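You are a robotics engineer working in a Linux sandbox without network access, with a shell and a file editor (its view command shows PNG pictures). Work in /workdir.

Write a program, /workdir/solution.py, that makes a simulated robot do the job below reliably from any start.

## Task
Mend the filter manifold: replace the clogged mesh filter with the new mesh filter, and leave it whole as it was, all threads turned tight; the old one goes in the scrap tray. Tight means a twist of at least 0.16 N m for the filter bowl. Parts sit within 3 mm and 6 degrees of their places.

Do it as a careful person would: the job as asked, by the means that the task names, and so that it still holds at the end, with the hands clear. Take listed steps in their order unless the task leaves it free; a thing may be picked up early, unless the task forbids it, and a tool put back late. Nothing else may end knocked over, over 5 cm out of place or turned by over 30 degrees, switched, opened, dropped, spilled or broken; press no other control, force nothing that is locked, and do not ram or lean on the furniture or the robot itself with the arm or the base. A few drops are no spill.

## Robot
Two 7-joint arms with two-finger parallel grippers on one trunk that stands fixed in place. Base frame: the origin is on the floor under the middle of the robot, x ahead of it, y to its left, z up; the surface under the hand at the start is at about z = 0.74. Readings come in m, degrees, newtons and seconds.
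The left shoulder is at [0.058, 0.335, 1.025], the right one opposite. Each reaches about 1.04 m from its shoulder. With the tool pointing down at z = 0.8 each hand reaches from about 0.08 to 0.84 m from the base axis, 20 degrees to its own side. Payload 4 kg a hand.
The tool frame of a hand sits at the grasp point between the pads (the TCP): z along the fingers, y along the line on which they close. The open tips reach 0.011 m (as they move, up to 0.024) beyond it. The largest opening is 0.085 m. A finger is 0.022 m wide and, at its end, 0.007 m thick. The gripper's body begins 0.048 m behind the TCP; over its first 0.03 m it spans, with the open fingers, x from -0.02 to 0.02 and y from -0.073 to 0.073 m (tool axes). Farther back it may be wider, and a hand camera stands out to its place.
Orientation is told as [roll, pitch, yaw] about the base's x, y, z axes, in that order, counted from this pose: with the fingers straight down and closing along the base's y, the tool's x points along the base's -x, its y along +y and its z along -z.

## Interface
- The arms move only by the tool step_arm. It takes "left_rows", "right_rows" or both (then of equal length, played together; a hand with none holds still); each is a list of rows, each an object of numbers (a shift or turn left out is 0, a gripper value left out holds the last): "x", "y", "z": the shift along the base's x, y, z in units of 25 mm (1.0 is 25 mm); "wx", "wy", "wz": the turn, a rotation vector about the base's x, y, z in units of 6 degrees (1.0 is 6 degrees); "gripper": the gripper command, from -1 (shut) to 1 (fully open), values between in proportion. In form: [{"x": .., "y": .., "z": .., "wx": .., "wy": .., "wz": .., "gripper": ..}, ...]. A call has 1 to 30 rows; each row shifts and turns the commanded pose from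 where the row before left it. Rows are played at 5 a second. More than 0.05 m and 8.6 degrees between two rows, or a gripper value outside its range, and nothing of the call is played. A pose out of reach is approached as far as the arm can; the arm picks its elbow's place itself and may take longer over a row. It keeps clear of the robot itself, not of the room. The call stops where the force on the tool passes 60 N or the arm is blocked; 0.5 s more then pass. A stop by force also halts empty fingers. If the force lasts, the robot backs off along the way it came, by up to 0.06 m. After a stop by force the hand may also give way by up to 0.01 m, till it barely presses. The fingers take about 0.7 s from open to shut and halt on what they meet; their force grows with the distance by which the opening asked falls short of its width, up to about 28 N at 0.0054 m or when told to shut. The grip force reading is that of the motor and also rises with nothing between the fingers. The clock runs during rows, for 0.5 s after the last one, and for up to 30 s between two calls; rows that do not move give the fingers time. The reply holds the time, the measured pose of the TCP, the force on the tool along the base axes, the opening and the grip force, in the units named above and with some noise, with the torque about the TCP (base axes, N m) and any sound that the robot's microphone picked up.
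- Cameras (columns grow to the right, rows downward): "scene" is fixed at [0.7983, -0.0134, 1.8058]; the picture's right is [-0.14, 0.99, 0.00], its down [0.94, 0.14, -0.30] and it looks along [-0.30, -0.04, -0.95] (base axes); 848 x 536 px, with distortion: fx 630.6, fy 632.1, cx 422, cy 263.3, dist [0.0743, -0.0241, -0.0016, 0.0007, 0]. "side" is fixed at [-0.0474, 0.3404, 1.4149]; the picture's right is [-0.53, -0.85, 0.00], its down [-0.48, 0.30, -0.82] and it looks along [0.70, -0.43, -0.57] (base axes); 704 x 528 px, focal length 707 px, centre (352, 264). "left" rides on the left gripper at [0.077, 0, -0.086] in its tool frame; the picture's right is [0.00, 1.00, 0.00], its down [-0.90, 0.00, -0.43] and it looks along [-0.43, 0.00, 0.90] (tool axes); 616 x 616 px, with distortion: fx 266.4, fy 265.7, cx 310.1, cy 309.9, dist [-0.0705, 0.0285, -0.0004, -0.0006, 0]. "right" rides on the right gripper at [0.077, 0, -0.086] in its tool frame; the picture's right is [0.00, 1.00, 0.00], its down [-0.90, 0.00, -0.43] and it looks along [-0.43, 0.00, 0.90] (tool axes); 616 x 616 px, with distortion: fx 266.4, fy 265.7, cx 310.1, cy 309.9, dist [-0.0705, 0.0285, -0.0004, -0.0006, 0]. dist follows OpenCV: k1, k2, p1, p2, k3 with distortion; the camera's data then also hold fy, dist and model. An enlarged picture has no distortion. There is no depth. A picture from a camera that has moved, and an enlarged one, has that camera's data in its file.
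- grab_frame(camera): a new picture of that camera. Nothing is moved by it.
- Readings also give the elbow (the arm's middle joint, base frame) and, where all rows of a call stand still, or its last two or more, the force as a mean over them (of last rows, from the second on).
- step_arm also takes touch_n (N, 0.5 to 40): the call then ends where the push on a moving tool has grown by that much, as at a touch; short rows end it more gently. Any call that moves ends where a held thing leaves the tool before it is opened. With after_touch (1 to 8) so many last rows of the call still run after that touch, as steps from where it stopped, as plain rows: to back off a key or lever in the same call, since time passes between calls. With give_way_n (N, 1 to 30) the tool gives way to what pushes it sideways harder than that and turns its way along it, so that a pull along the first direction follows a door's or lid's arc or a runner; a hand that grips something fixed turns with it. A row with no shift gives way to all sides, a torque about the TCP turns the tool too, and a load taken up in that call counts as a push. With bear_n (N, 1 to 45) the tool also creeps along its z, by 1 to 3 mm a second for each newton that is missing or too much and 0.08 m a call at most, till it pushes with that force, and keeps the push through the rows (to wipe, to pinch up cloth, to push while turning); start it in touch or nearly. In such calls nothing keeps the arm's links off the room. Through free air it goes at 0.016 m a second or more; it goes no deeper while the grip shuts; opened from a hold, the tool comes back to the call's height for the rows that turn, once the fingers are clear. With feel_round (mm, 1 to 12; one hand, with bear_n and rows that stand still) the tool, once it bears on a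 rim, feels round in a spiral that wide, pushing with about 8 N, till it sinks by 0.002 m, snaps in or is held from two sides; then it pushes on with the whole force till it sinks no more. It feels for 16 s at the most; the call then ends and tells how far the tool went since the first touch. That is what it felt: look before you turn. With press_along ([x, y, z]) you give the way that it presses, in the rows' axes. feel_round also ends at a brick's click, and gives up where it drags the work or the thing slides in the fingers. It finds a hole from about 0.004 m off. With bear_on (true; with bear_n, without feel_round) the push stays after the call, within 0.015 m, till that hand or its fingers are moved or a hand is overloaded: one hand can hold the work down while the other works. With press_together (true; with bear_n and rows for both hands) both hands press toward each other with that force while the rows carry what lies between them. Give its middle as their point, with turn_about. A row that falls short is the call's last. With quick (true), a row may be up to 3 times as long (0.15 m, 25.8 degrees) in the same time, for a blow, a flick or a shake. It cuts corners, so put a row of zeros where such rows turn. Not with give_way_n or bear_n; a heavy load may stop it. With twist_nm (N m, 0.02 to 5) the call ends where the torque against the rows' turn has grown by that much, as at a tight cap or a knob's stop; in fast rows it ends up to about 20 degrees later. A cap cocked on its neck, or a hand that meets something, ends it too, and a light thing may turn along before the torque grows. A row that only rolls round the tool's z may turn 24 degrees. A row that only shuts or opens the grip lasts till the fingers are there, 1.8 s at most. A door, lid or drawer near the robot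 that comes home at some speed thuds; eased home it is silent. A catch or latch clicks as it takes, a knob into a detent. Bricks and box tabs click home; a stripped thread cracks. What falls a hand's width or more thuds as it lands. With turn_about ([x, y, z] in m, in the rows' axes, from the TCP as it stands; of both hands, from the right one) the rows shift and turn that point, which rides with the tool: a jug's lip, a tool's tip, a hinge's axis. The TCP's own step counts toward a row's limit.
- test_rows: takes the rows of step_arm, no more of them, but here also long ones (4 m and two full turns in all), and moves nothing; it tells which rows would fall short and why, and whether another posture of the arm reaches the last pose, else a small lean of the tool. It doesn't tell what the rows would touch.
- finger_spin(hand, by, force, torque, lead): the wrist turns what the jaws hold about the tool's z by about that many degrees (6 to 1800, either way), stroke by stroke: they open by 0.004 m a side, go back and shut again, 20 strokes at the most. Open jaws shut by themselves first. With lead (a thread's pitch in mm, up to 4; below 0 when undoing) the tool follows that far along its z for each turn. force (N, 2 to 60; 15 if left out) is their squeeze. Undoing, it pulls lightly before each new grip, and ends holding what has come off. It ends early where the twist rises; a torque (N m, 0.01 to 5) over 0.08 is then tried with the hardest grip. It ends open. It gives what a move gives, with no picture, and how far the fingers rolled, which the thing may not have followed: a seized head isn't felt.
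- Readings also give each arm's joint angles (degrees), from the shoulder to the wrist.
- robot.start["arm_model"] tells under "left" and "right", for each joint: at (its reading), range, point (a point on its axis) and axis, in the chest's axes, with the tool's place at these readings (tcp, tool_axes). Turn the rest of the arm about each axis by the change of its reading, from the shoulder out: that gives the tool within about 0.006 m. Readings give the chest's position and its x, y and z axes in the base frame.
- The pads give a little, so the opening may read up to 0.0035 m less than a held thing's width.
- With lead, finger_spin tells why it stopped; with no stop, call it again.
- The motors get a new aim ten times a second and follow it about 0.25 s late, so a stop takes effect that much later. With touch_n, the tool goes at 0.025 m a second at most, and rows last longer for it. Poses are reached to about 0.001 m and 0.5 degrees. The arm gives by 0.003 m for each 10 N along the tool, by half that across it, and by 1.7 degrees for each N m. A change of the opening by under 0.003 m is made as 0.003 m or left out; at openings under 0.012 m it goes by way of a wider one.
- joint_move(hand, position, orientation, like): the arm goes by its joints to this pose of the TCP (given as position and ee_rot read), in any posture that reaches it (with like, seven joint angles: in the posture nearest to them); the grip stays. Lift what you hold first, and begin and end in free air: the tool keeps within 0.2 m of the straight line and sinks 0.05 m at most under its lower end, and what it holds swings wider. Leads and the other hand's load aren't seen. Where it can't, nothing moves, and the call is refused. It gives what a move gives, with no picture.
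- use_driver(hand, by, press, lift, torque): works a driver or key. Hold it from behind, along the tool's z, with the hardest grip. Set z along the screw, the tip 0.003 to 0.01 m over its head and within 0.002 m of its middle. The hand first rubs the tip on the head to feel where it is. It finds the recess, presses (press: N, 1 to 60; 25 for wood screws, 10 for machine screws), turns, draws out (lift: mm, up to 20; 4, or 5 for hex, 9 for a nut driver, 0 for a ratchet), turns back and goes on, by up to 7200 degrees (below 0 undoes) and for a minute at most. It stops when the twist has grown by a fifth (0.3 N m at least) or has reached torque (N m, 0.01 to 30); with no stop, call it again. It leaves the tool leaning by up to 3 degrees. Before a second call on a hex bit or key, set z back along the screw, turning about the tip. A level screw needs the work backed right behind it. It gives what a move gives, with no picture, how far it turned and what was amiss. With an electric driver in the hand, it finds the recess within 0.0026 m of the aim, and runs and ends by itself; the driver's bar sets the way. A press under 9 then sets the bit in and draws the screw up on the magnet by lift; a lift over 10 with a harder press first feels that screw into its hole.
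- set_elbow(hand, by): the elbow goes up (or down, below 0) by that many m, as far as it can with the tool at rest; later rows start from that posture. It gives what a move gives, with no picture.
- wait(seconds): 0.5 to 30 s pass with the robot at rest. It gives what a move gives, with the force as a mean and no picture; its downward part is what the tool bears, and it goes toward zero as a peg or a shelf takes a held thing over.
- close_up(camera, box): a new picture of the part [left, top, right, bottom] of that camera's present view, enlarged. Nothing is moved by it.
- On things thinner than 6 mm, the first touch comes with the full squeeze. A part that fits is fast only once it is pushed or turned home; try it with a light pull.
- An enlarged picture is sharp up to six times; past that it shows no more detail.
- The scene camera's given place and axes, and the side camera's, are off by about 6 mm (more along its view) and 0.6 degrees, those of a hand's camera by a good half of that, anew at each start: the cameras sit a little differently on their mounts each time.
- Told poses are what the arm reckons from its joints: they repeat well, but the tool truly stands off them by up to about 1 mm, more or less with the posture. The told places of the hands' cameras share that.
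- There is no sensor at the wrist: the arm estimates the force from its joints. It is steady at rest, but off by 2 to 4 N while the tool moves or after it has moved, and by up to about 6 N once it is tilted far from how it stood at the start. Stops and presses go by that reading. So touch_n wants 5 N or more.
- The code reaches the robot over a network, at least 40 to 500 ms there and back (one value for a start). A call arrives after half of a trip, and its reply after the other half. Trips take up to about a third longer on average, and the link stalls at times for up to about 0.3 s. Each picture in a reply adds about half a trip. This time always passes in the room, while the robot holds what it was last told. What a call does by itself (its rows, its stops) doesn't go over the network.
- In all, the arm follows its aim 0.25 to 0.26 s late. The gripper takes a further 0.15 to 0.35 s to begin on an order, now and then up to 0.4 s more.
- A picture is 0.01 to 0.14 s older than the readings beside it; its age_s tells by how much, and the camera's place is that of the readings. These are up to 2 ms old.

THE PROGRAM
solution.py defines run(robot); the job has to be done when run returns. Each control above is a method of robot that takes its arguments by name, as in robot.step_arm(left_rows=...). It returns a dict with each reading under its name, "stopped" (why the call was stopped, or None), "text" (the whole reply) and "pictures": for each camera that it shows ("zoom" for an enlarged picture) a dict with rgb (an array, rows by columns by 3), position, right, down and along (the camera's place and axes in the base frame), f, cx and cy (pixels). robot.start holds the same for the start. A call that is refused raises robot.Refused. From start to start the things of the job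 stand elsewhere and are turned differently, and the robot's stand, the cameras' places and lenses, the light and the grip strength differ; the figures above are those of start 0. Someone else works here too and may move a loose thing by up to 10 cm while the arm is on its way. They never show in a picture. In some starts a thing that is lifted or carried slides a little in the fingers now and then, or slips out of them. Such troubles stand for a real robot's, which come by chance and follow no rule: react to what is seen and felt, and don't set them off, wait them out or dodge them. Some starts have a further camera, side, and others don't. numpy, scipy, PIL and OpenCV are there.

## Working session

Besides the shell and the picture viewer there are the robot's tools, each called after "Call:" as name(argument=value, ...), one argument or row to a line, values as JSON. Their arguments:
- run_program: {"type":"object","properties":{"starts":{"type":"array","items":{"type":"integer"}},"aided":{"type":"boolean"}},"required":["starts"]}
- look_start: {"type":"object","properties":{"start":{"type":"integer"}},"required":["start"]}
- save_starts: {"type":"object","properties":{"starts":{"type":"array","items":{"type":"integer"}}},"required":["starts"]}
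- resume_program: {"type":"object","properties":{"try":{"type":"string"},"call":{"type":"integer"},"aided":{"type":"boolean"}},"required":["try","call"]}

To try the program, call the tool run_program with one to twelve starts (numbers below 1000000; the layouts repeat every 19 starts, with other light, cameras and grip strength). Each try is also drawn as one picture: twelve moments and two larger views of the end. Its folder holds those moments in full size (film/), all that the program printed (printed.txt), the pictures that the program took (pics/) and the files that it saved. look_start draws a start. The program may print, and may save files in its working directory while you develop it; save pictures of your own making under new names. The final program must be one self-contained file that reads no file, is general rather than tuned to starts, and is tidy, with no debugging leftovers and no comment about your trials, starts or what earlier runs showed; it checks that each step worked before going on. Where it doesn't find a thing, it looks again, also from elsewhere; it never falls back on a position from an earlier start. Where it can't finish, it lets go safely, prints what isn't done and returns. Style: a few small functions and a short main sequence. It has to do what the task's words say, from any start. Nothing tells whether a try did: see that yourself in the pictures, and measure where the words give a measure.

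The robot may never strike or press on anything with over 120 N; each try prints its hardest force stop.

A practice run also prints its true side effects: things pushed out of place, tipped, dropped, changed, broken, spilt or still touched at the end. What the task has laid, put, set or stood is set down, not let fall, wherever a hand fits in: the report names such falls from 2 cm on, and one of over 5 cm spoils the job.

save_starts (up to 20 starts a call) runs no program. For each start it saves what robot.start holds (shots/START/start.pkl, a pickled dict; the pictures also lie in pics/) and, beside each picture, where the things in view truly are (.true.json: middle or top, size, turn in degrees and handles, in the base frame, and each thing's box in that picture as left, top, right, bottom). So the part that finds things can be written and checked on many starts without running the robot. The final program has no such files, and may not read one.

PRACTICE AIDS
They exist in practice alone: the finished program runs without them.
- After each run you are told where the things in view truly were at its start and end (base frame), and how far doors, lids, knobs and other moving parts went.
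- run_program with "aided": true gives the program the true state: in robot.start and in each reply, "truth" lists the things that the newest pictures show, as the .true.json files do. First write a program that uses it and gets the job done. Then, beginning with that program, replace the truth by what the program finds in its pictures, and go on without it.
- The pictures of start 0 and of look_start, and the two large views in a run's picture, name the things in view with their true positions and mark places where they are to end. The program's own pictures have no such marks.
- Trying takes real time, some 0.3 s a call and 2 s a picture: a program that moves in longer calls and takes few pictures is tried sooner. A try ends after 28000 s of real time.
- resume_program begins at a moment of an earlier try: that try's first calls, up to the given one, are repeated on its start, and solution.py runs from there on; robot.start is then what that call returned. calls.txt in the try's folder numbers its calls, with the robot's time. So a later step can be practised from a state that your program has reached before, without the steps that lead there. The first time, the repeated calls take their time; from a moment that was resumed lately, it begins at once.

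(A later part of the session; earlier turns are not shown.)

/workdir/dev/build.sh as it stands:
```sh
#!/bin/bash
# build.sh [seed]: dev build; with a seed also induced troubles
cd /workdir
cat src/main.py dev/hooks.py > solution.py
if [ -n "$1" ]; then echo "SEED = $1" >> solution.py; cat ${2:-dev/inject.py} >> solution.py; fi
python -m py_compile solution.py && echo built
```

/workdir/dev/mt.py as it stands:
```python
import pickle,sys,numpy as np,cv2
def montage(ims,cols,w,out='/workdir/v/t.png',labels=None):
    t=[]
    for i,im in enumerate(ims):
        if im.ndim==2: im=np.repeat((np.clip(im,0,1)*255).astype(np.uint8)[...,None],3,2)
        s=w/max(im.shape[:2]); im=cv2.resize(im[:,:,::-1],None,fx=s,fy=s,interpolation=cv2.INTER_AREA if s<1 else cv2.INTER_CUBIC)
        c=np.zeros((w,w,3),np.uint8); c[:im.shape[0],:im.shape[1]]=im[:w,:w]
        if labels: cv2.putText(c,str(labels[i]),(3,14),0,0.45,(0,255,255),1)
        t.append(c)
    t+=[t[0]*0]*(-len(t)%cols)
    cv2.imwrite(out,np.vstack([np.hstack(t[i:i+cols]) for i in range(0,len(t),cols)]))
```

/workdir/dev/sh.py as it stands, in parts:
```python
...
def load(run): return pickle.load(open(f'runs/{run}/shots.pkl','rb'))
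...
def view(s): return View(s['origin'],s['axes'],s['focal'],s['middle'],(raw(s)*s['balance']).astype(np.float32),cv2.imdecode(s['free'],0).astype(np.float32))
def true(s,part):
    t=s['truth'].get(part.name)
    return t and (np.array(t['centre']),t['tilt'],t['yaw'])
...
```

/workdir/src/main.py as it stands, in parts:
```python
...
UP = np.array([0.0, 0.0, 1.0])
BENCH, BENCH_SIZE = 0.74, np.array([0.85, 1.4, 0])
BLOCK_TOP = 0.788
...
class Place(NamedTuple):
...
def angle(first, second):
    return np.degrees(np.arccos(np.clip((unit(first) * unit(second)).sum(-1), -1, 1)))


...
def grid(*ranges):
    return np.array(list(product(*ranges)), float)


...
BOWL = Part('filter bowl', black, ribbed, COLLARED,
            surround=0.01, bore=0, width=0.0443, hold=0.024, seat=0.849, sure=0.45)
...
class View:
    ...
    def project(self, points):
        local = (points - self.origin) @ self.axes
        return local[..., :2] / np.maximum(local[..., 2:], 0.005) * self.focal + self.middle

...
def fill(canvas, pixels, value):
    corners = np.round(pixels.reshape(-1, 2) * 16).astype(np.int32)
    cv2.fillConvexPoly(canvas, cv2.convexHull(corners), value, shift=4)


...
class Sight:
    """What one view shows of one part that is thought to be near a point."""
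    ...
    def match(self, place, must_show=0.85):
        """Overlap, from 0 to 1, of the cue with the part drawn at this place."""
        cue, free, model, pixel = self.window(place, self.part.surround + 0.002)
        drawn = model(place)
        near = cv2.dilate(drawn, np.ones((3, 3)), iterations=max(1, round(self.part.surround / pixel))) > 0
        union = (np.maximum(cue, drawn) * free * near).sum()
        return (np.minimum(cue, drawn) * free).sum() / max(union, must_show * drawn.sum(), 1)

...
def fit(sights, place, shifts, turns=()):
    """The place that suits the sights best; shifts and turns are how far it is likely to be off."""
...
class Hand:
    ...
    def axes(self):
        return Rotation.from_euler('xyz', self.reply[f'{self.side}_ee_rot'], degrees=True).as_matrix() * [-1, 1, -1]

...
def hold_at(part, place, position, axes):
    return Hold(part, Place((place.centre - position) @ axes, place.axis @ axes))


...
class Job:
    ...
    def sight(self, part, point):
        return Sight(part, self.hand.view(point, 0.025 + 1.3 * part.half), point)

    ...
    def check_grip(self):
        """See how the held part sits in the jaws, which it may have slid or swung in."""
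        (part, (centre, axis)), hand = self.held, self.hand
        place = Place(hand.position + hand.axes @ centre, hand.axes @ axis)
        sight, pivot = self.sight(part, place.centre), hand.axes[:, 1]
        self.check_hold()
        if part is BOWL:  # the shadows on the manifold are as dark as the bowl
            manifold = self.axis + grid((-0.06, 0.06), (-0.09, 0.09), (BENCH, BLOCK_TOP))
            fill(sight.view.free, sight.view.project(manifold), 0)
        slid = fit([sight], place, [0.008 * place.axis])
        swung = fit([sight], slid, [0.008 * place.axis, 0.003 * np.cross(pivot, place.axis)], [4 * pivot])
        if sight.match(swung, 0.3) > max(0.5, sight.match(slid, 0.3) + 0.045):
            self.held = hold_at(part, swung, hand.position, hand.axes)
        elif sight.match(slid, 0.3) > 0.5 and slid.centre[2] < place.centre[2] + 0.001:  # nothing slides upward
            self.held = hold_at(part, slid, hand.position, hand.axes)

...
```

View /workdir/v/t.png

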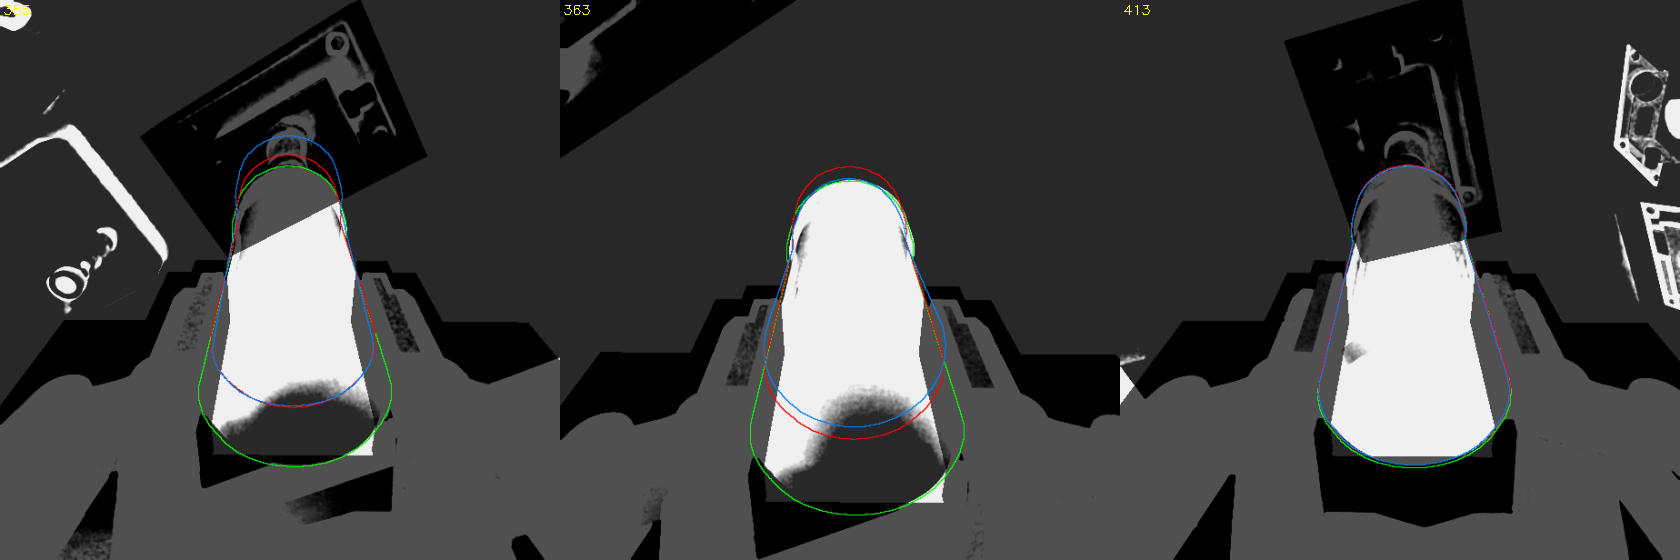

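```bash
cd /workdir && cat > dev/t15.py <<'E'
import sys,glob,os,pickle; sys.path.insert(0,'src'); sys.path.insert(0,'dev')
from sh import *
out=[]
for p in sorted(glob.glob('runs/*/shots.pkl')):
    run=p.split('/')[1]
    try: D=pickle.load(open(p,'rb'))
    except Exception as e: continue
    for i,s in enumerate(D['shots']):
        if s.get('caller')=='check_grip' and s.get('part')==BOWL.name and BOWL.name in s['truth'] and 'tool' in s:
            out.append((run,i,s,D.get('axis')))
pickle.dump(out,open('dev/bowlgrips.pkl','wb')); print(len(out))
E
python dev/t15.py
cat > dev/t16.py <<'E'
import sys,pickle; sys.path.insert(0,'src'); sys.path.insert(0,'dev')
from sh import *
from multiprocessing import Pool
def one(a):
    run,i,s,axis=a
    v=view(s); pos,axes=s['pose'][:3],s['tool']; c,ax=s['held'][1]
    place=Place(pos+axes@c,axes@ax); sight=Sight(BOWL,v,place.centre); pivot=axes[:,1]
    fill(v.free,v.project(axis+grid((-0.06,0.06),(-0.09,0.09),(BENCH,BLOCK_TOP))),0)
    slid=fit([sight],place,[0.008*place.axis])
    swung=fit([sight],slid,[0.008*place.axis,0.003*np.cross(pivot,place.axis)],[4*pivot])
    t=true(s,BOWL)
    return run,i,1e3*(t[0]-place.centre)@place.axis,1e3*(slid.centre-place.centre)@place.axis,sight.match(place,.3),sight.match(slid,.3),sight.match(swung,.3),angle(swung.axis,place.axis),abs(t[1]-angle(place.axis,UP))
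if __name__=='__main__':
    cv2.setNumThreads(1)
    R=Pool(4).map(one,pickle.load(open('dev/bowlgrips.pkl','rb')))
    print(len(R),'match of good fits pct',np.percentile([r[5] for r in R if abs(r[2]-r[3])<3],[1,5,25,50]).round(2))
    for r in R:
        if abs(r[2])>3 or abs(r[3])>3 or r[6]>r[5]+0.045: print('%s #%d true %.1f fit %.1f  m %.2f %.2f %.2f swing %.1f true %.1f'%r)
E
nproc; time OMP_NUM_THREADS=1 python dev/t16.py
```

```text
2Traceback (most recent call last):
  File "/workdir/dev/t15.py", line 8, in <module>
    for i,s in enumerate(D['shots']):
                         ~^^^^^^^^^
TypeError: list indices must be integers or slices, not str
Traceback (most recent call last):
  File "/workdir/dev/t16.py", line 15, in <module>
    R=Pool(4).map(one,pickle.load(open('dev/bowlgrips.pkl','rb')))
                                  ~~~~^^^^^^^^^^^^^^^^^^^^^^^^^^
FileNotFoundError: [Errno 2] No such file or directory: 'dev/bowlgrips.pkl'

real	0m1.941s
user	0m1.631s
sys	0m0.246s
```

```bash
cd /workdir && sed -i "s/^    for i,s in enumerate(D\['shots'\]):/    for i,s in enumerate(D['shots'] if isinstance(D,dict) else []):/" dev/t15.py && python dev/t15.py && sed -i 's/Pool(4)/Pool(2)/' dev/t16.py && time OMP_NUM_THREADS=1 python dev/t16.py
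```

```text
154
154 match of good fits pct [0.9  0.94 0.96 0.97]
011_start22 #16 true 0.4 fit 3.7  m 0.97 0.98 0.99 swing 1.4 true 0.6
011_start26 #16 true -3.8 fit -3.3  m 0.90 0.95 0.97 swing 0.5 true 0.4
011_start28 #19 true -2.3 fit -4.1  m 0.93 0.98 0.98 swing 1.1 true 0.6
011_start30 #78 true -0.9 fit -3.1  m 0.86 0.88 0.85 swing 2.3 true 0.9
013_start33 #16 true -2.2 fit -3.0  m 0.93 0.94 0.95 swing 0.3 true 0.8
013_start37 #16 true -0.2 fit 5.0  m 0.96 0.97 0.97 swing 1.3 true 1.0
013_start39 #55 true -0.6 fit -4.3  m 0.64 0.69 0.94 swing 21.5 true 19.9
014_start35 #89 true -1.7 fit -9.3  m 0.83 0.81 0.83 swing 7.8 true 0.7
014_start38 #41 true 0.2 fit 3.1  m 0.93 0.94 0.94 swing 0.0 true 0.5
014_start38 #44 true -0.0 fit 4.8  m 0.94 0.94 0.95 swing 0.1 true 0.6
014_start38 #47 true 0.4 fit 5.8  m 0.93 0.94 0.95 swing 0.3 true 0.0
014_start38 #48 true -5.7 fit -1.8  m 0.96 0.96 0.97 swing 0.1 true 0.0
014_start45 #53 true 1.0 fit -18.6  m 0.22 0.06 0.01 swing 3.2 true 1.4
014_start47 #16 true -4.2 fit -2.6  m 0.95 0.96 0.97 swing 0.6 true 0.9
018_start48 #16 true 0.1 fit -3.5  m 0.91 0.95 0.95 swing 0.0 true 0.2
018_start48 #95 true -0.7 fit 4.5  m 0.95 0.96 0.97 swing 0.3 true 0.9
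018_start51 #23 true 0.0 fit 3.5  m 0.96 0.97 0.97 swing 0.8 true 0.0
018_start53 #34 true -20.8 fit -20.3  m 0.63 0.98 0.98 swing 0.1 true 0.2
018_start57 #16 true 0.4 fit 3.3  m 0.96 0.96 0.97 swing 0.5 true 0.7
019_start56 #16 true 0.0 fit 4.0  m 0.91 0.92 0.92 swing 0.5 true 0.4
019_start59 #16 true 0.2 fit 4.1  m 0.97 0.97 0.98 swing 0.3 true 0.1
020_start71 #16 true 0.3 fit 3.7  m 0.95 0.96 0.96 swing 0.1 true 0.3
020_start74 #16 true -7.7 fit -7.8  m 0.91 0.94 0.94 swing 0.8 true 0.4
020_start79 #20 true 0.0 fit 5.3  m 0.95 0.96 0.96 swing 1.4 true 0.2
021_start90 #69 true -21.7 fit -49.5  m 0.31 0.71 0.70 swing 2.9 true 0.1
021_start90 #70 true 28.2 fit 3.2  m 0.80 0.81 0.85 swing 4.9 true 0.1
real	0m35.310s
user	1m4.082s
sys	0m2.368s
```

```bash
cd /workdir && python - <<'E'
p='src/main.py'; s=open(p).read()
a="""        if sight.match(swung, 0.3) > max(0.5, sight.match(slid, 0.3) + 0.045):
            self.held = hold_at(part, swung, hand.position, hand.axes)
        elif sight.match(slid, 0.3) > 0.5 and slid.centre[2] < place.centre[2] + 0.001:  # nothing slides upward
"""
b="""        enough = 0.9 if part is BOWL else 0.5  # glare on the bowl's top can pass for a slide
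        if sight.match(swung, 0.3) > max(enough, sight.match(slid, 0.3) + 0.045):
            self.held = hold_at(part, swung, hand.position, hand.axes)
        elif sight.match(slid, 0.3) > enough and slid.centre[2] < place.centre[2] + 0.001:  # nothing slides upward
"""
assert s.count(a)==1; open(p,'w').write(s.replace(a,b))
E
awk 'length>120' src/main.py | wc -l; cp src/main.py src/main_v17.py; dev/build.sh
```

```text
0
built
```

Call:
run_program(
  starts=[125,126,127,128,129,130,131,132,133,134,135,136],
  aided=true,
)

```text
start 125: the program ran to its end; ended at 560 s after 275 calls; force stops 0; side effects: none; picture: runs/025_start125/film.png
truly, at the start (base frame, m): new mesh filter middle [0.648, -0.151, 0.778], turned -133.0 degrees; filter bowl middle [0.575, -0.135, 0.841], turned -90.0 degrees; scrap tray top [0.595, 0.095, 0.743], turned -90.0 degrees; scrap tray middle [0.595, 0.095, 0.755], turned -90.0 degrees
truly, at the end (base frame, m): new mesh filter middle [0.575, -0.135, 0.826], turned -133.0 degrees; filter bowl middle [0.575, -0.135, 0.841], turned -84.0 degrees; clogged mesh filter middle [0.595, 0.096, 0.782], turned -90.0 degrees; scrap tray top [0.595, 0.095, 0.743], turned -90.0 degrees
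Done: the new filter is in, the bowl is tight and the old filter is in the scrap tray.

start 126: the program ran to its end; ended at 615 s after 287 calls; force stops 0; side effects: none; picture: runs/025_start126/film.png
truly, at the start (base frame, m): new mesh filter middle [0.693, -0.14, 0.778], turned 12.0 degrees; filter bowl middle [0.575, 0.065, 0.841], turned -90.0 degrees; scrap tray top [0.595, 0.295, 0.743], turned -90.0 degrees; scrap tray middle [0.595, 0.295, 0.755], turned -90.0 degrees
truly, at the end (base frame, m): new mesh filter middle [0.575, 0.065, 0.826], turned 22.0 degrees; filter bowl middle [0.575, 0.065, 0.841], turned -112.0 degrees; clogged mesh filter middle [0.57, 0.295, 0.782], turned -66.0 degrees; scrap tray top [0.595, 0.295, 0.743], turned -90.0 degrees
Done: the new filter is in, the bowl is tight and the old filter is in the scrap tray.

start 127: the program ran to its end; ended at 638 s after 305 calls; force stops 0; side effects: none; picture: runs/025_start127/film.png
truly, at the start (base frame, m): new mesh filter middle [0.529, -0.175, 0.778], turned -7.0 degrees; filter bowl middle [0.625, 0.015, 0.841], turned -90.0 degrees; scrap tray top [0.645, 0.245, 0.743], turned -90.0 degrees
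truly, at the end (base frame, m): new mesh filter middle [0.625, 0.016, 0.826], turned -7.0 degrees; filter bowl middle [0.625, 0.015, 0.841], turned -134.0 degrees; clogged mesh filter middle [0.646, 0.22, 0.782], turned -75.0 degrees; scrap tray top [0.645, 0.245, 0.743], turned -90.0 degrees
Done: the new filter is in, the bowl is tight and the old filter is in the scrap tray.

start 128: the program ran to its end; ended at 754 s after 338 calls; force stops 0; side effects: none; picture: runs/025_start128/film.png
truly, at the start (base frame, m): new mesh filter middle [0.534, -0.131, 0.778], turned -97.0 degrees; filter bowl middle [0.525, -0.035, 0.841], turned -90.0 degrees; scrap tray top [0.545, 0.195, 0.743], turned -90.0 degrees; scrap tray middle [0.545, 0.195, 0.755], turned -90.0 degrees
truly, at the end (base frame, m): new mesh filter middle [0.525, -0.035, 0.826], turned -97.0 degrees; filter bowl middle [0.525, -0.035, 0.841], turned -90.0 degrees; clogged mesh filter middle [0.519, 0.195, 0.782], turned -91.0 degrees; scrap tray top [0.545, 0.195, 0.743], turned -90.0 degrees
Trying again: the jaws missed the filter spring.
Trying again: the filter bowl is not at its place.
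Done: the new filter is in, the bowl is tight and the old filter is in the scrap tray.

start 129: the program ran to its end; ended at 1122 s after 458 calls; force stops 0; side effects: none; picture: runs/025_start129/film.png
truly, at the start (base frame, m): new mesh filter middle [0.387, -0.07, 0.778], turned -49.0 degrees; filter bowl middle [0.525, -0.035, 0.841], turned -90.0 degrees; scrap tray top [0.545, 0.195, 0.743], turned -90.0 degrees; scrap tray middle [0.545, 0.195, 0.755], turned -90.0 degrees
truly, at the end (base frame, m): new mesh filter middle [0.524, -0.035, 0.826], turned -80.0 degrees; filter bowl middle [0.525, -0.035, 0.841], turned -103.0 degrees; clogged mesh filter middle [0.521, 0.195, 0.782], turned -91.0 degrees; scrap tray top [0.545, 0.195, 0.743], turned -90.0 degrees
Trying again: the jaws missed the filter spring.
Trying again: the arm has no way to get there.
Done: the new filter is in, the bowl is tight and the old filter is in the scrap tray.

start 130: the program ran to its end; ended at 739 s after 326 calls; force stops 0; side effects: none; picture: runs/025_start130/film.png
truly, at the start (base frame, m): new mesh filter middle [0.618, 0.057, 0.778], turned -55.0 degrees; filter bowl middle [0.525, -0.035, 0.841], turned -90.0 degrees; scrap tray top [0.545, 0.195, 0.743], turned -90.0 degrees; scrap tray middle [0.545, 0.195, 0.755], turned -90.0 degrees
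truly, at the end (base frame, m): new mesh filter middle [0.525, -0.035, 0.826], turned -69.0 degrees; filter bowl middle [0.525, -0.035, 0.841], turned -103.0 degrees; clogged mesh filter middle [0.521, 0.195, 0.782], turned -90.0 degrees; scrap tray top [0.545, 0.195, 0.743], turned -90.0 degrees
Trying again: the jaws missed the filter spring.
Done: the new filter is in, the bowl is tight and the old filter is in the scrap tray.

start 131: the program ran to its end; ended at 576 s after 280 calls; force stops 0; side effects: none; picture: runs/025_start131/film.png
truly, at the start (base frame, m): new mesh filter middle [0.581, -0.159, 0.778], turned 63.0 degrees; filter bowl middle [0.575, -0.035, 0.841], turned -90.0 degrees; scrap tray top [0.595, 0.195, 0.743], turned -90.0 degrees; leaflet middle [0.79, -0.153, 0.873], turned -85.0 degrees; scrap tray middle [0.595, 0.195, 0.755], turned -90.0 degrees
truly, at the end (base frame, m): new mesh filter middle [0.575, -0.035, 0.826], turned 63.0 degrees; filter bowl middle [0.575, -0.035, 0.841], turned -105.0 degrees; clogged mesh filter middle [0.596, 0.194, 0.782], turned -60.0 degrees; scrap tray top [0.595, 0.195, 0.743], turned -90.0 degrees
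Done: the new filter is in, the bowl is tight and the old filter is in the scrap tray.

start 132: the program ran to its end; ended at 820 s after 344 calls; force stops 0; side effects: none; picture: runs/025_start132/film.png
truly, at the start (base frame, m): new mesh filter middle [0.449, -0.069, 0.778], turned -48.0 degrees; filter bowl middle [0.575, -0.035, 0.841], turned -90.0 degrees; scrap tray top [0.595, 0.195, 0.743], turned -90.0 degrees
truly, at the end (base frame, m): new mesh filter middle [0.574, -0.035, 0.826], turned -49.0 degrees; filter bowl middle [0.575, -0.035, 0.841], turned -103.0 degrees; clogged mesh filter middle [0.596, 0.193, 0.782], turned -60.0 degrees; scrap tray top [0.595, 0.195, 0.743], turned -90.0 degrees
Trying again: the filter spring slipped out.
Done: the new filter is in, the bowl is tight and the old filter is in the scrap tray.

start 133: the program ran to its end; ended at 564 s after 278 calls; force stops 0; side effects: none; picture: runs/025_start133/film.png
truly, at the start (base frame, m): new mesh filter middle [0.644, -0.089, 0.778], turned 151.0 degrees; filter bowl middle [0.575, -0.035, 0.841], turned -90.0 degrees; scrap tray top [0.595, 0.195, 0.743], turned -90.0 degrees; scrap tray middle [0.595, 0.195, 0.755], turned -90.0 degrees
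truly, at the end (base frame, m): new mesh filter middle [0.576, -0.035, 0.826], turned 136.0 degrees; filter bowl middle [0.575, -0.035, 0.841], turned -91.0 degrees; clogged mesh filter middle [0.597, 0.194, 0.782], turned -60.0 degrees; scrap tray top [0.595, 0.195, 0.743], turned -90.0 degrees
Done: the new filter is in, the bowl is tight and the old filter is in the scrap tray.

start 134: the program ran to its end; ended at 646 s after 279 calls; force stops 0; side effects: none; picture: runs/025_start134/film.png
truly, at the start (base frame, m): new mesh filter middle [0.704, 0.015, 0.778], turned 133.0 degrees; filter bowl middle [0.625, -0.035, 0.841], turned -90.0 degrees; scrap tray top [0.645, 0.195, 0.743], turned -90.0 degrees; scrap tray middle [0.645, 0.195, 0.755], turned -90.0 degrees
truly, at the end (base frame, m): new mesh filter middle [0.624, -0.035, 0.826], turned 133.0 degrees; filter bowl middle [0.625, -0.035, 0.841], turned -132.0 degrees; clogged mesh filter middle [0.622, 0.171, 0.782], turned -60.0 degrees; scrap tray top [0.645, 0.195, 0.743], turned -90.0 degrees
Done: the new filter is in, the bowl is tight and the old filter is in the scrap tray.

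start 135: the program ran to its end; ended at 589 s after 279 calls; force stops 0; side effects: none; picture: runs/025_start135/film.png
truly, at the start (base frame, m): new mesh filter middle [0.387, -0.109, 0.778], turned -125.0 degrees; filter bowl middle [0.525, -0.035, 0.841], turned -90.0 degrees; scrap tray top [0.545, 0.195, 0.743], turned -90.0 degrees; scrap tray middle [0.545, 0.195, 0.755], turned -90.0 degrees
truly, at the end (base frame, m): new mesh filter middle [0.525, -0.034, 0.826], turned -125.0 degrees; filter bowl middle [0.525, -0.035, 0.841], turned -90.0 degrees; clogged mesh filter middle [0.521, 0.194, 0.782], turned -90.0 degrees; scrap tray top [0.545, 0.195, 0.743], turned -90.0 degrees
Done: the new filter is in, the bowl is tight and the old filter is in the scrap tray.

start 136: the program ran to its end; ended at 659 s after 288 calls; force stops 0; side effects: none; picture: runs/025_start136/film.png
truly, at the start (base frame, m): new mesh filter middle [0.703, 0.096, 0.778], turned 17.0 degrees; filter bowl middle [0.675, -0.035, 0.841], turned -90.0 degrees; scrap tray top [0.695, 0.195, 0.743], turned -90.0 degrees
truly, at the end (base frame, m): new mesh filter middle [0.676, -0.035, 0.826], turned 1.0 degrees; filter bowl middle [0.675, -0.035, 0.841], turned -131.0 degrees; clogged mesh filter middle [0.67, 0.194, 0.782], turned -75.0 degrees; scrap tray top [0.695, 0.195, 0.743], turned -90.0 degrees
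Done: the new filter is in, the bowl is tight and the old filter is in the scrap tray.
```

```bash
cd /workdir && cp src/main.py solution.py; cat dev/nt.sh dev/lg.sh; grep -n "jaws missed" runs/025_start129/log.txt | head -3; awk '/jaws missed/{f=1} f' runs/025_start129/log.txt | cut -c1-210 | head -110
```

```text
#!/bin/bash
# log without successful travels, from the unscrew on
for r in "$@"; do W=${W:-190} dev/lg.sh . $r | awk '/^==/{print} / unscrew/{on=1} on && (!/ travel / || /EXC/) && !/ lower .*-> -?0\.000/ && !/ (let_go|recover|pick) /' ; done
#!/bin/bash
# usage: lg.sh pattern run...
p=$1; shift
for r in "$@"; do echo "== $r"; grep -E "$p" runs/$r/log.txt | sed -E 's/; the commanded pose[^[]*/ /; s/the force on the tool changed by as much as was asked/TOUCH/; s/ \(right hand\)//; s/ -> None//; s/, / /g; s/ cpu [0-9.]+//; s/step_arm stopped in row//; s/ +/ /g; s/ yaw -?[0-9]+\/-?[0-9.]+$//; s/^ ([0-9]+)\/[0-9]+/\1/' | cut -c1-${W:-200}; done
81:460/662 pick spring ([.4657 -.2154 .7666 300 .],0.0454,[.5249 -.0348 .864],300,0) -> EXC the jaws missed the filter spring gap 0.0000 cpu 0.5
460/662 pick spring ([.4657 -.2154 .7666 300 .],0.0454,[.5249 -.0348 .864],300,0) -> EXC the jaws missed the filter spring gap 0.0000 cpu 0.5
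 465/665 let_go  -> None  cpu 0.0
  467/668 travel [.5249 -.0348 1.004 -12 .] -> None [.5252 -.0345 1.004 -12 .1] gap 0.0853 F[-0.6, -0.8, -0.5] j[6, 48, -64, 63, 42, 90, 108] cpu 0.1
  473/675 travel [.5249 -.0348 1.004 -102 .] -> None [.5248 -.035 1.003 -102 .2] gap 0.0853 F[0.5, -2.5, 0.3] j[12, 42, -45, 64, 28, 85, 27] cpu 0.1
      seat belief #31 0.13 
   479/682 travel [.4267 -.194 .8905 -29 20] -> None [.4272 -.1938 .8911 -29 20] gap 0.0853 F[0.6, -1.2, 0.7] j[-8, 30, -58, 121, 60, 53, 64] cpu 0.1
   487/690 travel [.487 -.1763 .8905 -119 20] -> None [.4864 -.1769 .8906 -118 20] gap 0.0853 F[1.3, -0.1, -2.0] j[8, 45, -35, 81, 32, 82, 13] cpu 0.1
   493/697 travel [.5047 -.2367 .8905 -209 20] -> None [.505 -.2363 .8899 151 20] gap 0.0853 F[2.0, -2.6, 0.3] j[-6, 42, -20, 80, 1, 75, -39] cpu 0.1
   499/704 travel [.4444 -.2544 .8905 -299 20] -> None [.4435 -.2544 .8903 61 20] gap 0.0853 F[-2.0, -0.8, 0.8] j[-8, 19, -6, 122, -29, 34, -93] cpu 0.1
      recognise #35 P([.5329 -.2126 .751]|[-.94 .33 .]) belief 0.61 [(0.93, 1.0), (0.0, 0.38), (0.19, 1.0), (0.3, 1.0)] err [0.9 0.4 1. ] tilt 90/0 yaw 161/-120.0
  501/709 find spring [.4661 -.2155 .7661] P([.4657 -.2154 .75]|[. . 1.000]) -> None  cpu 4.1
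 501/709 find_again spring [.4661 -.2155 .7661] -> None  cpu 5.0
501/709 recover spring -> None  cpu 5.1
501/709 choose spring on the manifold -> (right,([.5485 -.2181 .7681 161 40],0.0454,[.5249 -.0348 .864],165,0))  cpu 0.6
 509/715 travel [.5485 -.2181 .8899 161 40] -> None [.5485 -.2185 .8894 160 40] gap 0.0853 F[0.4, -1.5, -0.8] j[-3, 65, -22, 43, -1, 109, -32] cpu 0.1
 510/719 glance spring -> None #36 match 0.88 marks 1.00 err [0.9 0.4 1. ] tilt 90/0 yaw -19/-120.0 cpu 0.4
 519/725 lower [.5485 -.2181 .7681 161 40] -> -0.001019 [.5489 -.2177 .7671 161 40] gap 0.0452 F[0.2, -2.7, 0.8] j[-3, 74, -21, 45, 2, 98, -29] cpu 0.0
521/726 pick spring ([.5485 -.2181 .7681 161 40],0.0454,[.5249 -.0348 .864],165,0) -> None gap 0.0215 cpu 0.5
 526/733 travel [.5096 -.0307 .9329 165 -50] -> None [.5093 -.0308 .933 165 -50] gap 0.0215 F[0.2, -0.1, -0.2] j[81, 36, 33, 110, 57, 34, -119] cpu 0.1
 528/738 check_grip  -> None #37 P([-.0055 .0006 .0255]|[.9 . -.44]) match 0.79 err [-1.9 -0.  -3.3] tilt 14/90 yaw -16/-105.0 cpu 0.6
 530/741 travel [.5052 -.0289 .9321 165 -64] -> EXC the arm has no way to get there [.5096 -.0309 .9395 165 -50] gap 0.0215 F[-0.8, 0.3, -0.4] j[81, 35, 33, 109, 56, 35, -117] cpu 0.4
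530/741 set_down [.5249 -.0348 .864] 165 0 -> EXC the arm has no way to get there  cpu 1.2
      STOP step_arm stopped in row 9 (right hand): the force on the tool changed by as much as was asked; the commanded pose now lies on the row's line, as far along as t   [.51 -.0309 .9057] [-1.4, 0.6, 0.6] -
      STOP step_arm stopped in row 2 (right hand): the force on the tool changed by as much as was asked; the commanded pose now lies on the row's line, as far along as t   [.5102 -.0307 .9057] [-0.4, 0.0, 1.7]
  538/756 lower [.5096 -.0309 .76 165 -50] -> 0.1457 [.5102 -.0307 .9057 165 -50] gap 0.0215 F[-0.4, 0.0, 1.7] j[82, 40, 35, 111, 59, 30, -123] cpu 0.0
 543/762 let_go  -> None  cpu 3.0
  552/770 travel [.5249 -.0348 1.004 -12 .] -> None [.5243 -.0352 1.005 -12 -.1] gap 0.0847 F[0.7, -1.1, -0.5] j[8, 44, -54, 64, 34, 86, 113] cpu 0.3
  558/778 travel [.5249 -.0348 1.004 -102 .] -> None [.5243 -.0345 1.004 -102 -.] gap 0.0847 F[-0.6, 0.1, -2.0] j[16, 39, -34, 64, 20, 82, 32] cpu 0.1
      seat belief #39 0.11 
   596/831 travel [.7505 -.1644 .8905 -34 20] -> None [.7504 -.1649 .8911 -34 20] gap 0.0847 F[1.1, 0.3, -0.7] j[8, 58, -35, 52, 50, 71, 105] cpu 0.1
   603/840 travel [.775 -.2079 .8896 -124 -10] -> None [.7759 -.2078 .8893 -124 -10] gap 0.0847 F[1.5, -0.3, 0.4] j[1, 65, -26, 30, 16, 80, 44] cpu 0.2
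   610/848 travel [.7687 -.1766 .8896 -214 -10] -> None [.7695 -.1762 .8892 146 -10] gap 0.0847 F[-0.6, 0.3, 0.4] j[14, 63, -5, 30, 12, 80, -51] cpu 0.1
   618/857 travel [.7628 -.2261 .8905 -304 20] -> None [.7623 -.2264 .8909 56 20] gap 0.0847 F[-0.7, -2.2, 1.5] j[3, 54, 5, 52, -23, 64, -116] cpu 0.2
      recognise #55 P([.7887 -.189 .751]|[-.21 .98 -.]) belief 0.92 [(0.95, 1.0), (0.84, 1.0), (0.88, 1.0), (0.9, 1.0)] err [ 1.7  1.  -0. ] tilt 90/90 yaw 102/13.0
  619/865 find spring [.5096 -.0309 .9395] -> None  cpu 9.8
 619/865 find_again spring [.5096 -.0309 .9395] -> None  cpu 11.1
619/865 recover spring -> None  cpu 14.1
619/868 choose spring on the manifold -> (None,None)  cpu 2.7
 619/868 choose_rake spring -> (right,arr(5, 5))  cpu 0.4
  640/884 travel [.7825 -.1822 .8907 -48 45] -> None [.7819 -.1816 .8904 -48 45] gap 0.0847 F[-1.1, 0.7, 0.6] j[22, 61, -16, 53, 64, 70, 78] cpu 0.2
  647/890 lower [.7825 -.1822 .7834 -48 45] -> 0.002095 [.7828 -.1815 .7855 -47 45] gap 0.0000 F[0.2, -0.8, 1.5] j[23, 69, -13, 55, 67, 63, 69] cpu 0.0
  655/897 let_go  -> None  cpu 0.0
   657/899 travel [.7273 -.1697 .8905 -34 20] -> None [.7273 -.1689 .8907 -34 20] gap 0.0853 F[1.3, -0.2, -1.3] j[7, 55, -32, 59, 47, 67, 104] cpu 0.1
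   663/905 travel [.7517 -.2131 .8896 -124 -10] -> None [.752 -.2126 .8899 -124 -10] gap 0.0853 F[-0.3, -1.8, 0.0] j[-3, 62, -32, 40, 22, 76, 40] cpu 0.1
   669/910 travel [.7455 -.1818 .8896 -214 -10] -> None [.745 -.182 .8898 146 -10] gap 0.0853 F[1.5, -0.5, 0.2] j[14, 58, -6, 42, 14, 74, -53] cpu 0.1
   678/919 travel [.7396 -.2313 .8905 -304 20] -> None [.7401 -.2311 .8913 56 20] gap 0.0853 F[-0.2, -0.6, 0.2] j[-2, 51, -7, 59, -13, 59, -120] cpu 0.1
      recognise #59 P([.7721 -.1932 .7507]|[-.21 .98 .]) belief 0.91 [(0.92, 1.0), (0.85, 1.0), (0.82, 1.0), (0.9, 1.0)] err [ 1.1  0.8 -0.3] tilt 90/90 yaw 102/-167.0
  679/925 find spring [.7887 -.189 .751] P([.7642 -.1944 .751]|[.21 -.98 .]) -> None  cpu 4.7
 679/925 rake spring arr(5, 5) -> None  cpu 4.9
679/925 make_room spring -> True  cpu 5.3
679/927 choose spring on the manifold -> (None,None)  cpu 2.0
 679/928 choose_rake spring -> (right,arr(5, 5))  cpu 0.8
  698/943 travel [.775 -.1965 .8901 -48 15] -> None [.7748 -.1967 .8895 -48 15] gap 0.0853 F[-0.3, 0.0, -0.9] j[7, 67, -42, 31, 53, 85, 103] cpu 0.1
  706/951 lower [.775 -.1965 .7844 -48 15] -> 0.002315 [.7749 -.1966 .7867 -48 15] gap 0.0000 F[1.1, -0.5, 3.4] j[5, 73, -41, 40, 56, 74, 98] cpu 0.0
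  714/961 let_go  -> None  cpu 0.0
   716/962 travel [.7107 -.1737 .8905 -34 20] -> None [.7104 -.1731 .8903 -34 20] gap 0.0853 F[2.4, -0.6, -0.2] j[2, 56, -46, 64, 59, 71, 96] cpu 0.0
   722/969 travel [.7351 -.2172 .8896 -124 -10] -> None [.735 -.2177 .8903 -124 -10] gap 0.0853 F[-1.8, -2.2, 1.5] j[-8, 61, -44, 48, 32, 74, 34] cpu 0.0
   730/976 travel [.7289 -.1859 .8896 -214 -10] -> None [.7285 -.1853 .8901 146 -10] gap 0.0853 F[0.8, -0.5, -0.4] j[9, 56, -19, 49, 25, 72, -59] cpu 0.0
   736/982 travel [.7229 -.2354 .8905 -304 20] -> None [.7235 -.2358 .8902 56 20] gap 0.0853 F[0.5, 0.1, -1.6] j[-7, 50, -17, 64, -4, 56, -124] cpu 0.1
      recognise #63 P([.7558 -.1968 .7509]|[-.19 .98 .]) belief 0.90 [(0.92, 1.0), (0.85, 1.0), (0.85, 1.0), (0.89, 1.0)] err [ 0.8  0.2 -0.1] tilt 90/90 yaw 101/-167.0
  737/988 find spring [.7721 -.1932 .7507] P([.7476 -.1985 .7507]|[.21 -.98 -.]) -> None  cpu 4.3
 737/988 rake spring arr(5, 5) -> None  cpu 4.5
737/988 make_room spring -> True  cpu 5.3
737/990 choose spring on the manifold -> (None,None)  cpu 2.0
 737/991 choose_rake spring -> (right,arr(5, 5))  cpu 1.4
  746/997 travel [.7591 -.1939 .8901 41 15] -> None [.7592 -.194 .8896 41 15] gap 0.0853 F[-0.4, -2.8, -0.5] j[5, 55, -7, 50, -3, 63, -146] cpu 0.1
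  754/1003 lower [.7591 -.1939 .7846 41 15] -> 0.001952 [.76 -.1934 .7866 41 15] gap 0.0000 F[-0.2, -1.4, 4.6] j[4, 61, -7, 57, -2, 50, -145] cpu 0.0
  762/1009 let_go  -> None  cpu 0.0
   773/1016 travel [.6944 -.1769 .8905 -34 20] -> None [.694 -.1773 .8906 -34 20] gap 0.0853 F[-0.3, -2.0, 0.0] j[-3, 59, -58, 68, 69, 76, 90] cpu 0.2
   781/1022 travel [.7313 -.2017 .888 -124 .] -> None [.7311 -.2025 .8887 -124 -.5] gap 0.0853 F[0.5, -1.6, 0.6] j[-1, 68, -54, 33, 49, 91, 31] cpu 0.1
   788/1030 travel [.7313 -.2017 .888 -214 .] -> None [.7319 -.2019 .8883 147 .1] gap 0.0853 F[0.6, 0.9, -0.7] j[2, 66, -42, 32, 38, 89, -56] cpu 0.1
   795/1036 travel [.7066 -.2386 .8905 -304 20] -> None [.7061 -.2392 .8905 56 20] gap 0.0853 F[1.8, -0.5, -0.6] j[-18, 52, -39, 68, 18, 54, -138] cpu 0.1
      recognise #67 P([.7468 -.1986 .7513]|[-.21 .98 .]) belief 0.89 [(0.92, 1.0), (0.84, 1.0), (0.86, 1.0), (0.86, 1.0)] err [0.8 0.4 0.3] tilt 90/90 yaw 102/12.0
  796/1044 find spring [.7558 -.1968 .7509] P([.7313 -.2017 .7509]|[.19 -.98 -.]) -> None  cpu 7.1
 796/1044 rake spring arr(5, 5) -> None  cpu 7.3
796/1044 make_room spring -> True  cpu 8.6
796/1045 choose spring on the manifold -> (left,([.743 -.1809 .7669 102 -50],0.0314,[.5249 -.0348 .864],60,0))  cpu 0.9
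814/1057 travel [.48 -.15 1.120 -21 .] -> None [.4792 -.1494 1.120 -21 -.1] gap 0.0853 F[1.7, 0.4, -1.4] j[-15, 42, -87, 67, 43, 105, 101] cpu 0.1
820/1062 go_home  -> None [.3597 -.4798 1.120 -50 .1] gap 0.0853 F[-0.2, -0.8, 1.6] j[-46, 4, -20, 90, 1, 87, 155] cpu 0.0
851/1095 calibrate  -> None [ 2.2  5.4 -0.4] [ 0.09  0.07 -0.2 ] cpu 1.3
 856/1098 travel [.743 -.1809 .8886 102 -50] -> None [.7435 -.1808 .8889 102 -50] gap 0.0853 F[-1.2, -0.9, 0.7] j[9, 83, -80, 36, 46, 50, 45] cpu 0.1
 858/1101 glance spring -> None #73 match 0.80 marks 1.00 err [0.8 0.4 0.3] tilt 90/90 yaw 102/12.0 cpu 0.3
 867/1108 lower [.743 -.1809 .7669 102 -50] -> 0.0003682 [.7441 -.181 .7673 102 -50] gap 0.0316 F[-1.0, -1.3, 5.1] j[9, 93, -79, 37, 45, 42, 52] cpu 0.0
869/1110 pick spring ([.743 -.1809 .7669 102 -50],0.0314,[.5249 -.0348 .864],60,0) -> None gap 0.0215 cpu 0.5
 878/1122 travel [.5167 -.049 .9342 60 40] -> None [.517 -.0489 .9349 60 40] gap 0.0215 F[1.4, 1.0, 0.8] j[44, 62, -42, 47, 66, 107, 49] cpu 0.2
 880/1127 check_grip  -> None #74 P([-.0011 -.0003 .0245]|[-.64 . -.77]) match 0.88 err [3.3 3.3 2.2] tilt 0/179 yaw 150/51.0 cpu 0.4
 882/1129 travel [.5164 -.0489 .9342 60 40] -> None [.5168 -.0488 .9344 60 40] gap 0.0215 F[1.5, 1.0, 0.8] j[44, 62, -42, 47, 66, 107, 49] cpu 0.1
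      STOP step_arm stopped in row 11 (left hand): the force on the tool changed by as much as was asked; the commanded pose now lies on the row's line, as far along as t   [.5171 -.0495 .8943] [0.5, -0.1, 3.2]
 886/1133 lower [.5164 -.0489 .8922 60 40] -> 0.002114 [.5171 -.0495 .8943 60 40] gap 0.0215 F[0.5, -0.1, 3.2] j[43, 65, -40, 50, 65, 104, 46] cpu 0.0
 892/1143 glance spring -> None #75 match 0.79 marks 1.00 err [2.9 3.2 0. ] tilt 0/180 yaw 0/50.0 cpu 0.3
892/1143 set_down [.5249 -.0348 .864] 60 0 -> None  cpu 1.2
892/1145 choose bowl on the manifold -> (right,([.3457 -.1554 .8241 315 .],0.0683,[.5249 -.0348 .796],315,0))  cpu 1.6
899/1151 travel [.48 .15 1.120 21 .] -> None [.4805 .1497 1.119 21 .] gap 0.0853 F[0.5, 0.5, 1.0] j[-13, 37, -78, 67, 37, 101, 106] cpu 0.1
904/1157 go_home  -> None [.3598 .4804 1.121 50 .1] gap 0.0853 F[1.0, -1.3, -0.3] j[-43, 4, -18, 89, 1, 87, 156] cpu 0.0
 910/1162 travel [.3457 -.1554 .888 315 .] -> None [.3462 -.1554 .8868 -45 .1] gap 0.0853 F[-0.2, -2.1, -1.2] j[2, 21, -38, 120, 18, 45, 84] cpu 0.1
 912/1165 glance bowl -> None #76 match 0.87 marks 1.00 err [-0.3 -0.4  0. ] tilt 0/0 yaw 0/-102.0 cpu 0.2
 918/1171 lower [.3457 -.1554 .8241 315 .] -> 0.0005052 [.3456 -.1547 .8246 -45 -.4] gap 0.0684 F[0.1, -1.5, 0.3] j[8, 29, -31, 124, 26, 33, 77] cpu 0.0
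921/1173 pick bowl ([.3457 -.1554 .8241 315 .],0.0683,[.5249 -.0348 .796],315,0) -> None gap 0.0447 cpu 0.4
 927/1183 travel [.5245 -.0344 .9969 315 -.4] -> None [.5247 -.0343 .9978 -45 -.4] gap 0.0447 F[0.6, -2.2, -2.4] j[15, 39, -35, 66, 21, 81, 88] cpu 0.1
 928/1188 check_grip  -> None #77 P([-.0008 -. .0318]|[.01 -. -1.000]) match 0.98 err [ 0.3  0.5 -0.3] tilt 0/0 yaw -135/-103.0 cpu 0.5
 932/1193 travel [.5246 -.0345 .9969 315 -.5] -> None [.525 -.0339 .9975 -45 -.4] gap 0.0447 F[-0.7, -1.5, -3.5] j[15, 39, -35, 66, 21, 81, 89] cpu 0.1
      STOP step_arm stopped in row 26 (right hand): the force on the tool changed by as much as was asked; the commanded pose now lies on the row's line, as far along as    [.5249 -.0344 .8808] [2.5, 0.8, -2.6]
 938/1204 lower [.5246 -.0345 .8808 315 -.5] -> -9.653e-06 [.5249 -.0344 .8808 -45 -.4] gap 0.0447 F[2.5, 0.8, -2.6] j[15, 46, -32, 77, 24, 65, 85] cpu 0.0
 945/1212 glance bowl -> None #78 match 0.83 marks 1.00 err [-0.1  0.2  0. ] tilt 0/0 yaw 0/-103.0 cpu 0.2
945/1212 set_down [.5249 -.0348 .796] 315 0 -> None  cpu 1.0
 949/1216 travel [.5249 -.0348 .9456 3 10] -> None [.5245 -.0342 .9452 3 10] gap 0.0853 F[1.4, -0.6, -0.4] j[11, 38, -43, 82, 36, 64, 122] cpu 0.1
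 955/1221 lower [.5249 -.0348 .878 3 .] -> -0.0005 [.5246 -.0342 .8775 3 .2] gap 0.0644 F[1.3, -1.5, 0.4] j[11, 48, -42, 78, 33, 67, 126] cpu 0.0
      STOP finger_spin the twist at the wrist rose to the torque asked for 242.0 3 [.5246 -.0344 .8691] [0.4, -1.2, 1.0] 0.07
      STOP finger_spin the twist at the wrist rose to the torque asked for 0.0 2 [.5245 -.034 .8693] [0.6, 0.4, -0.9] -0.01
 1063/1367 let_go  -> None  cpu 0.1
```

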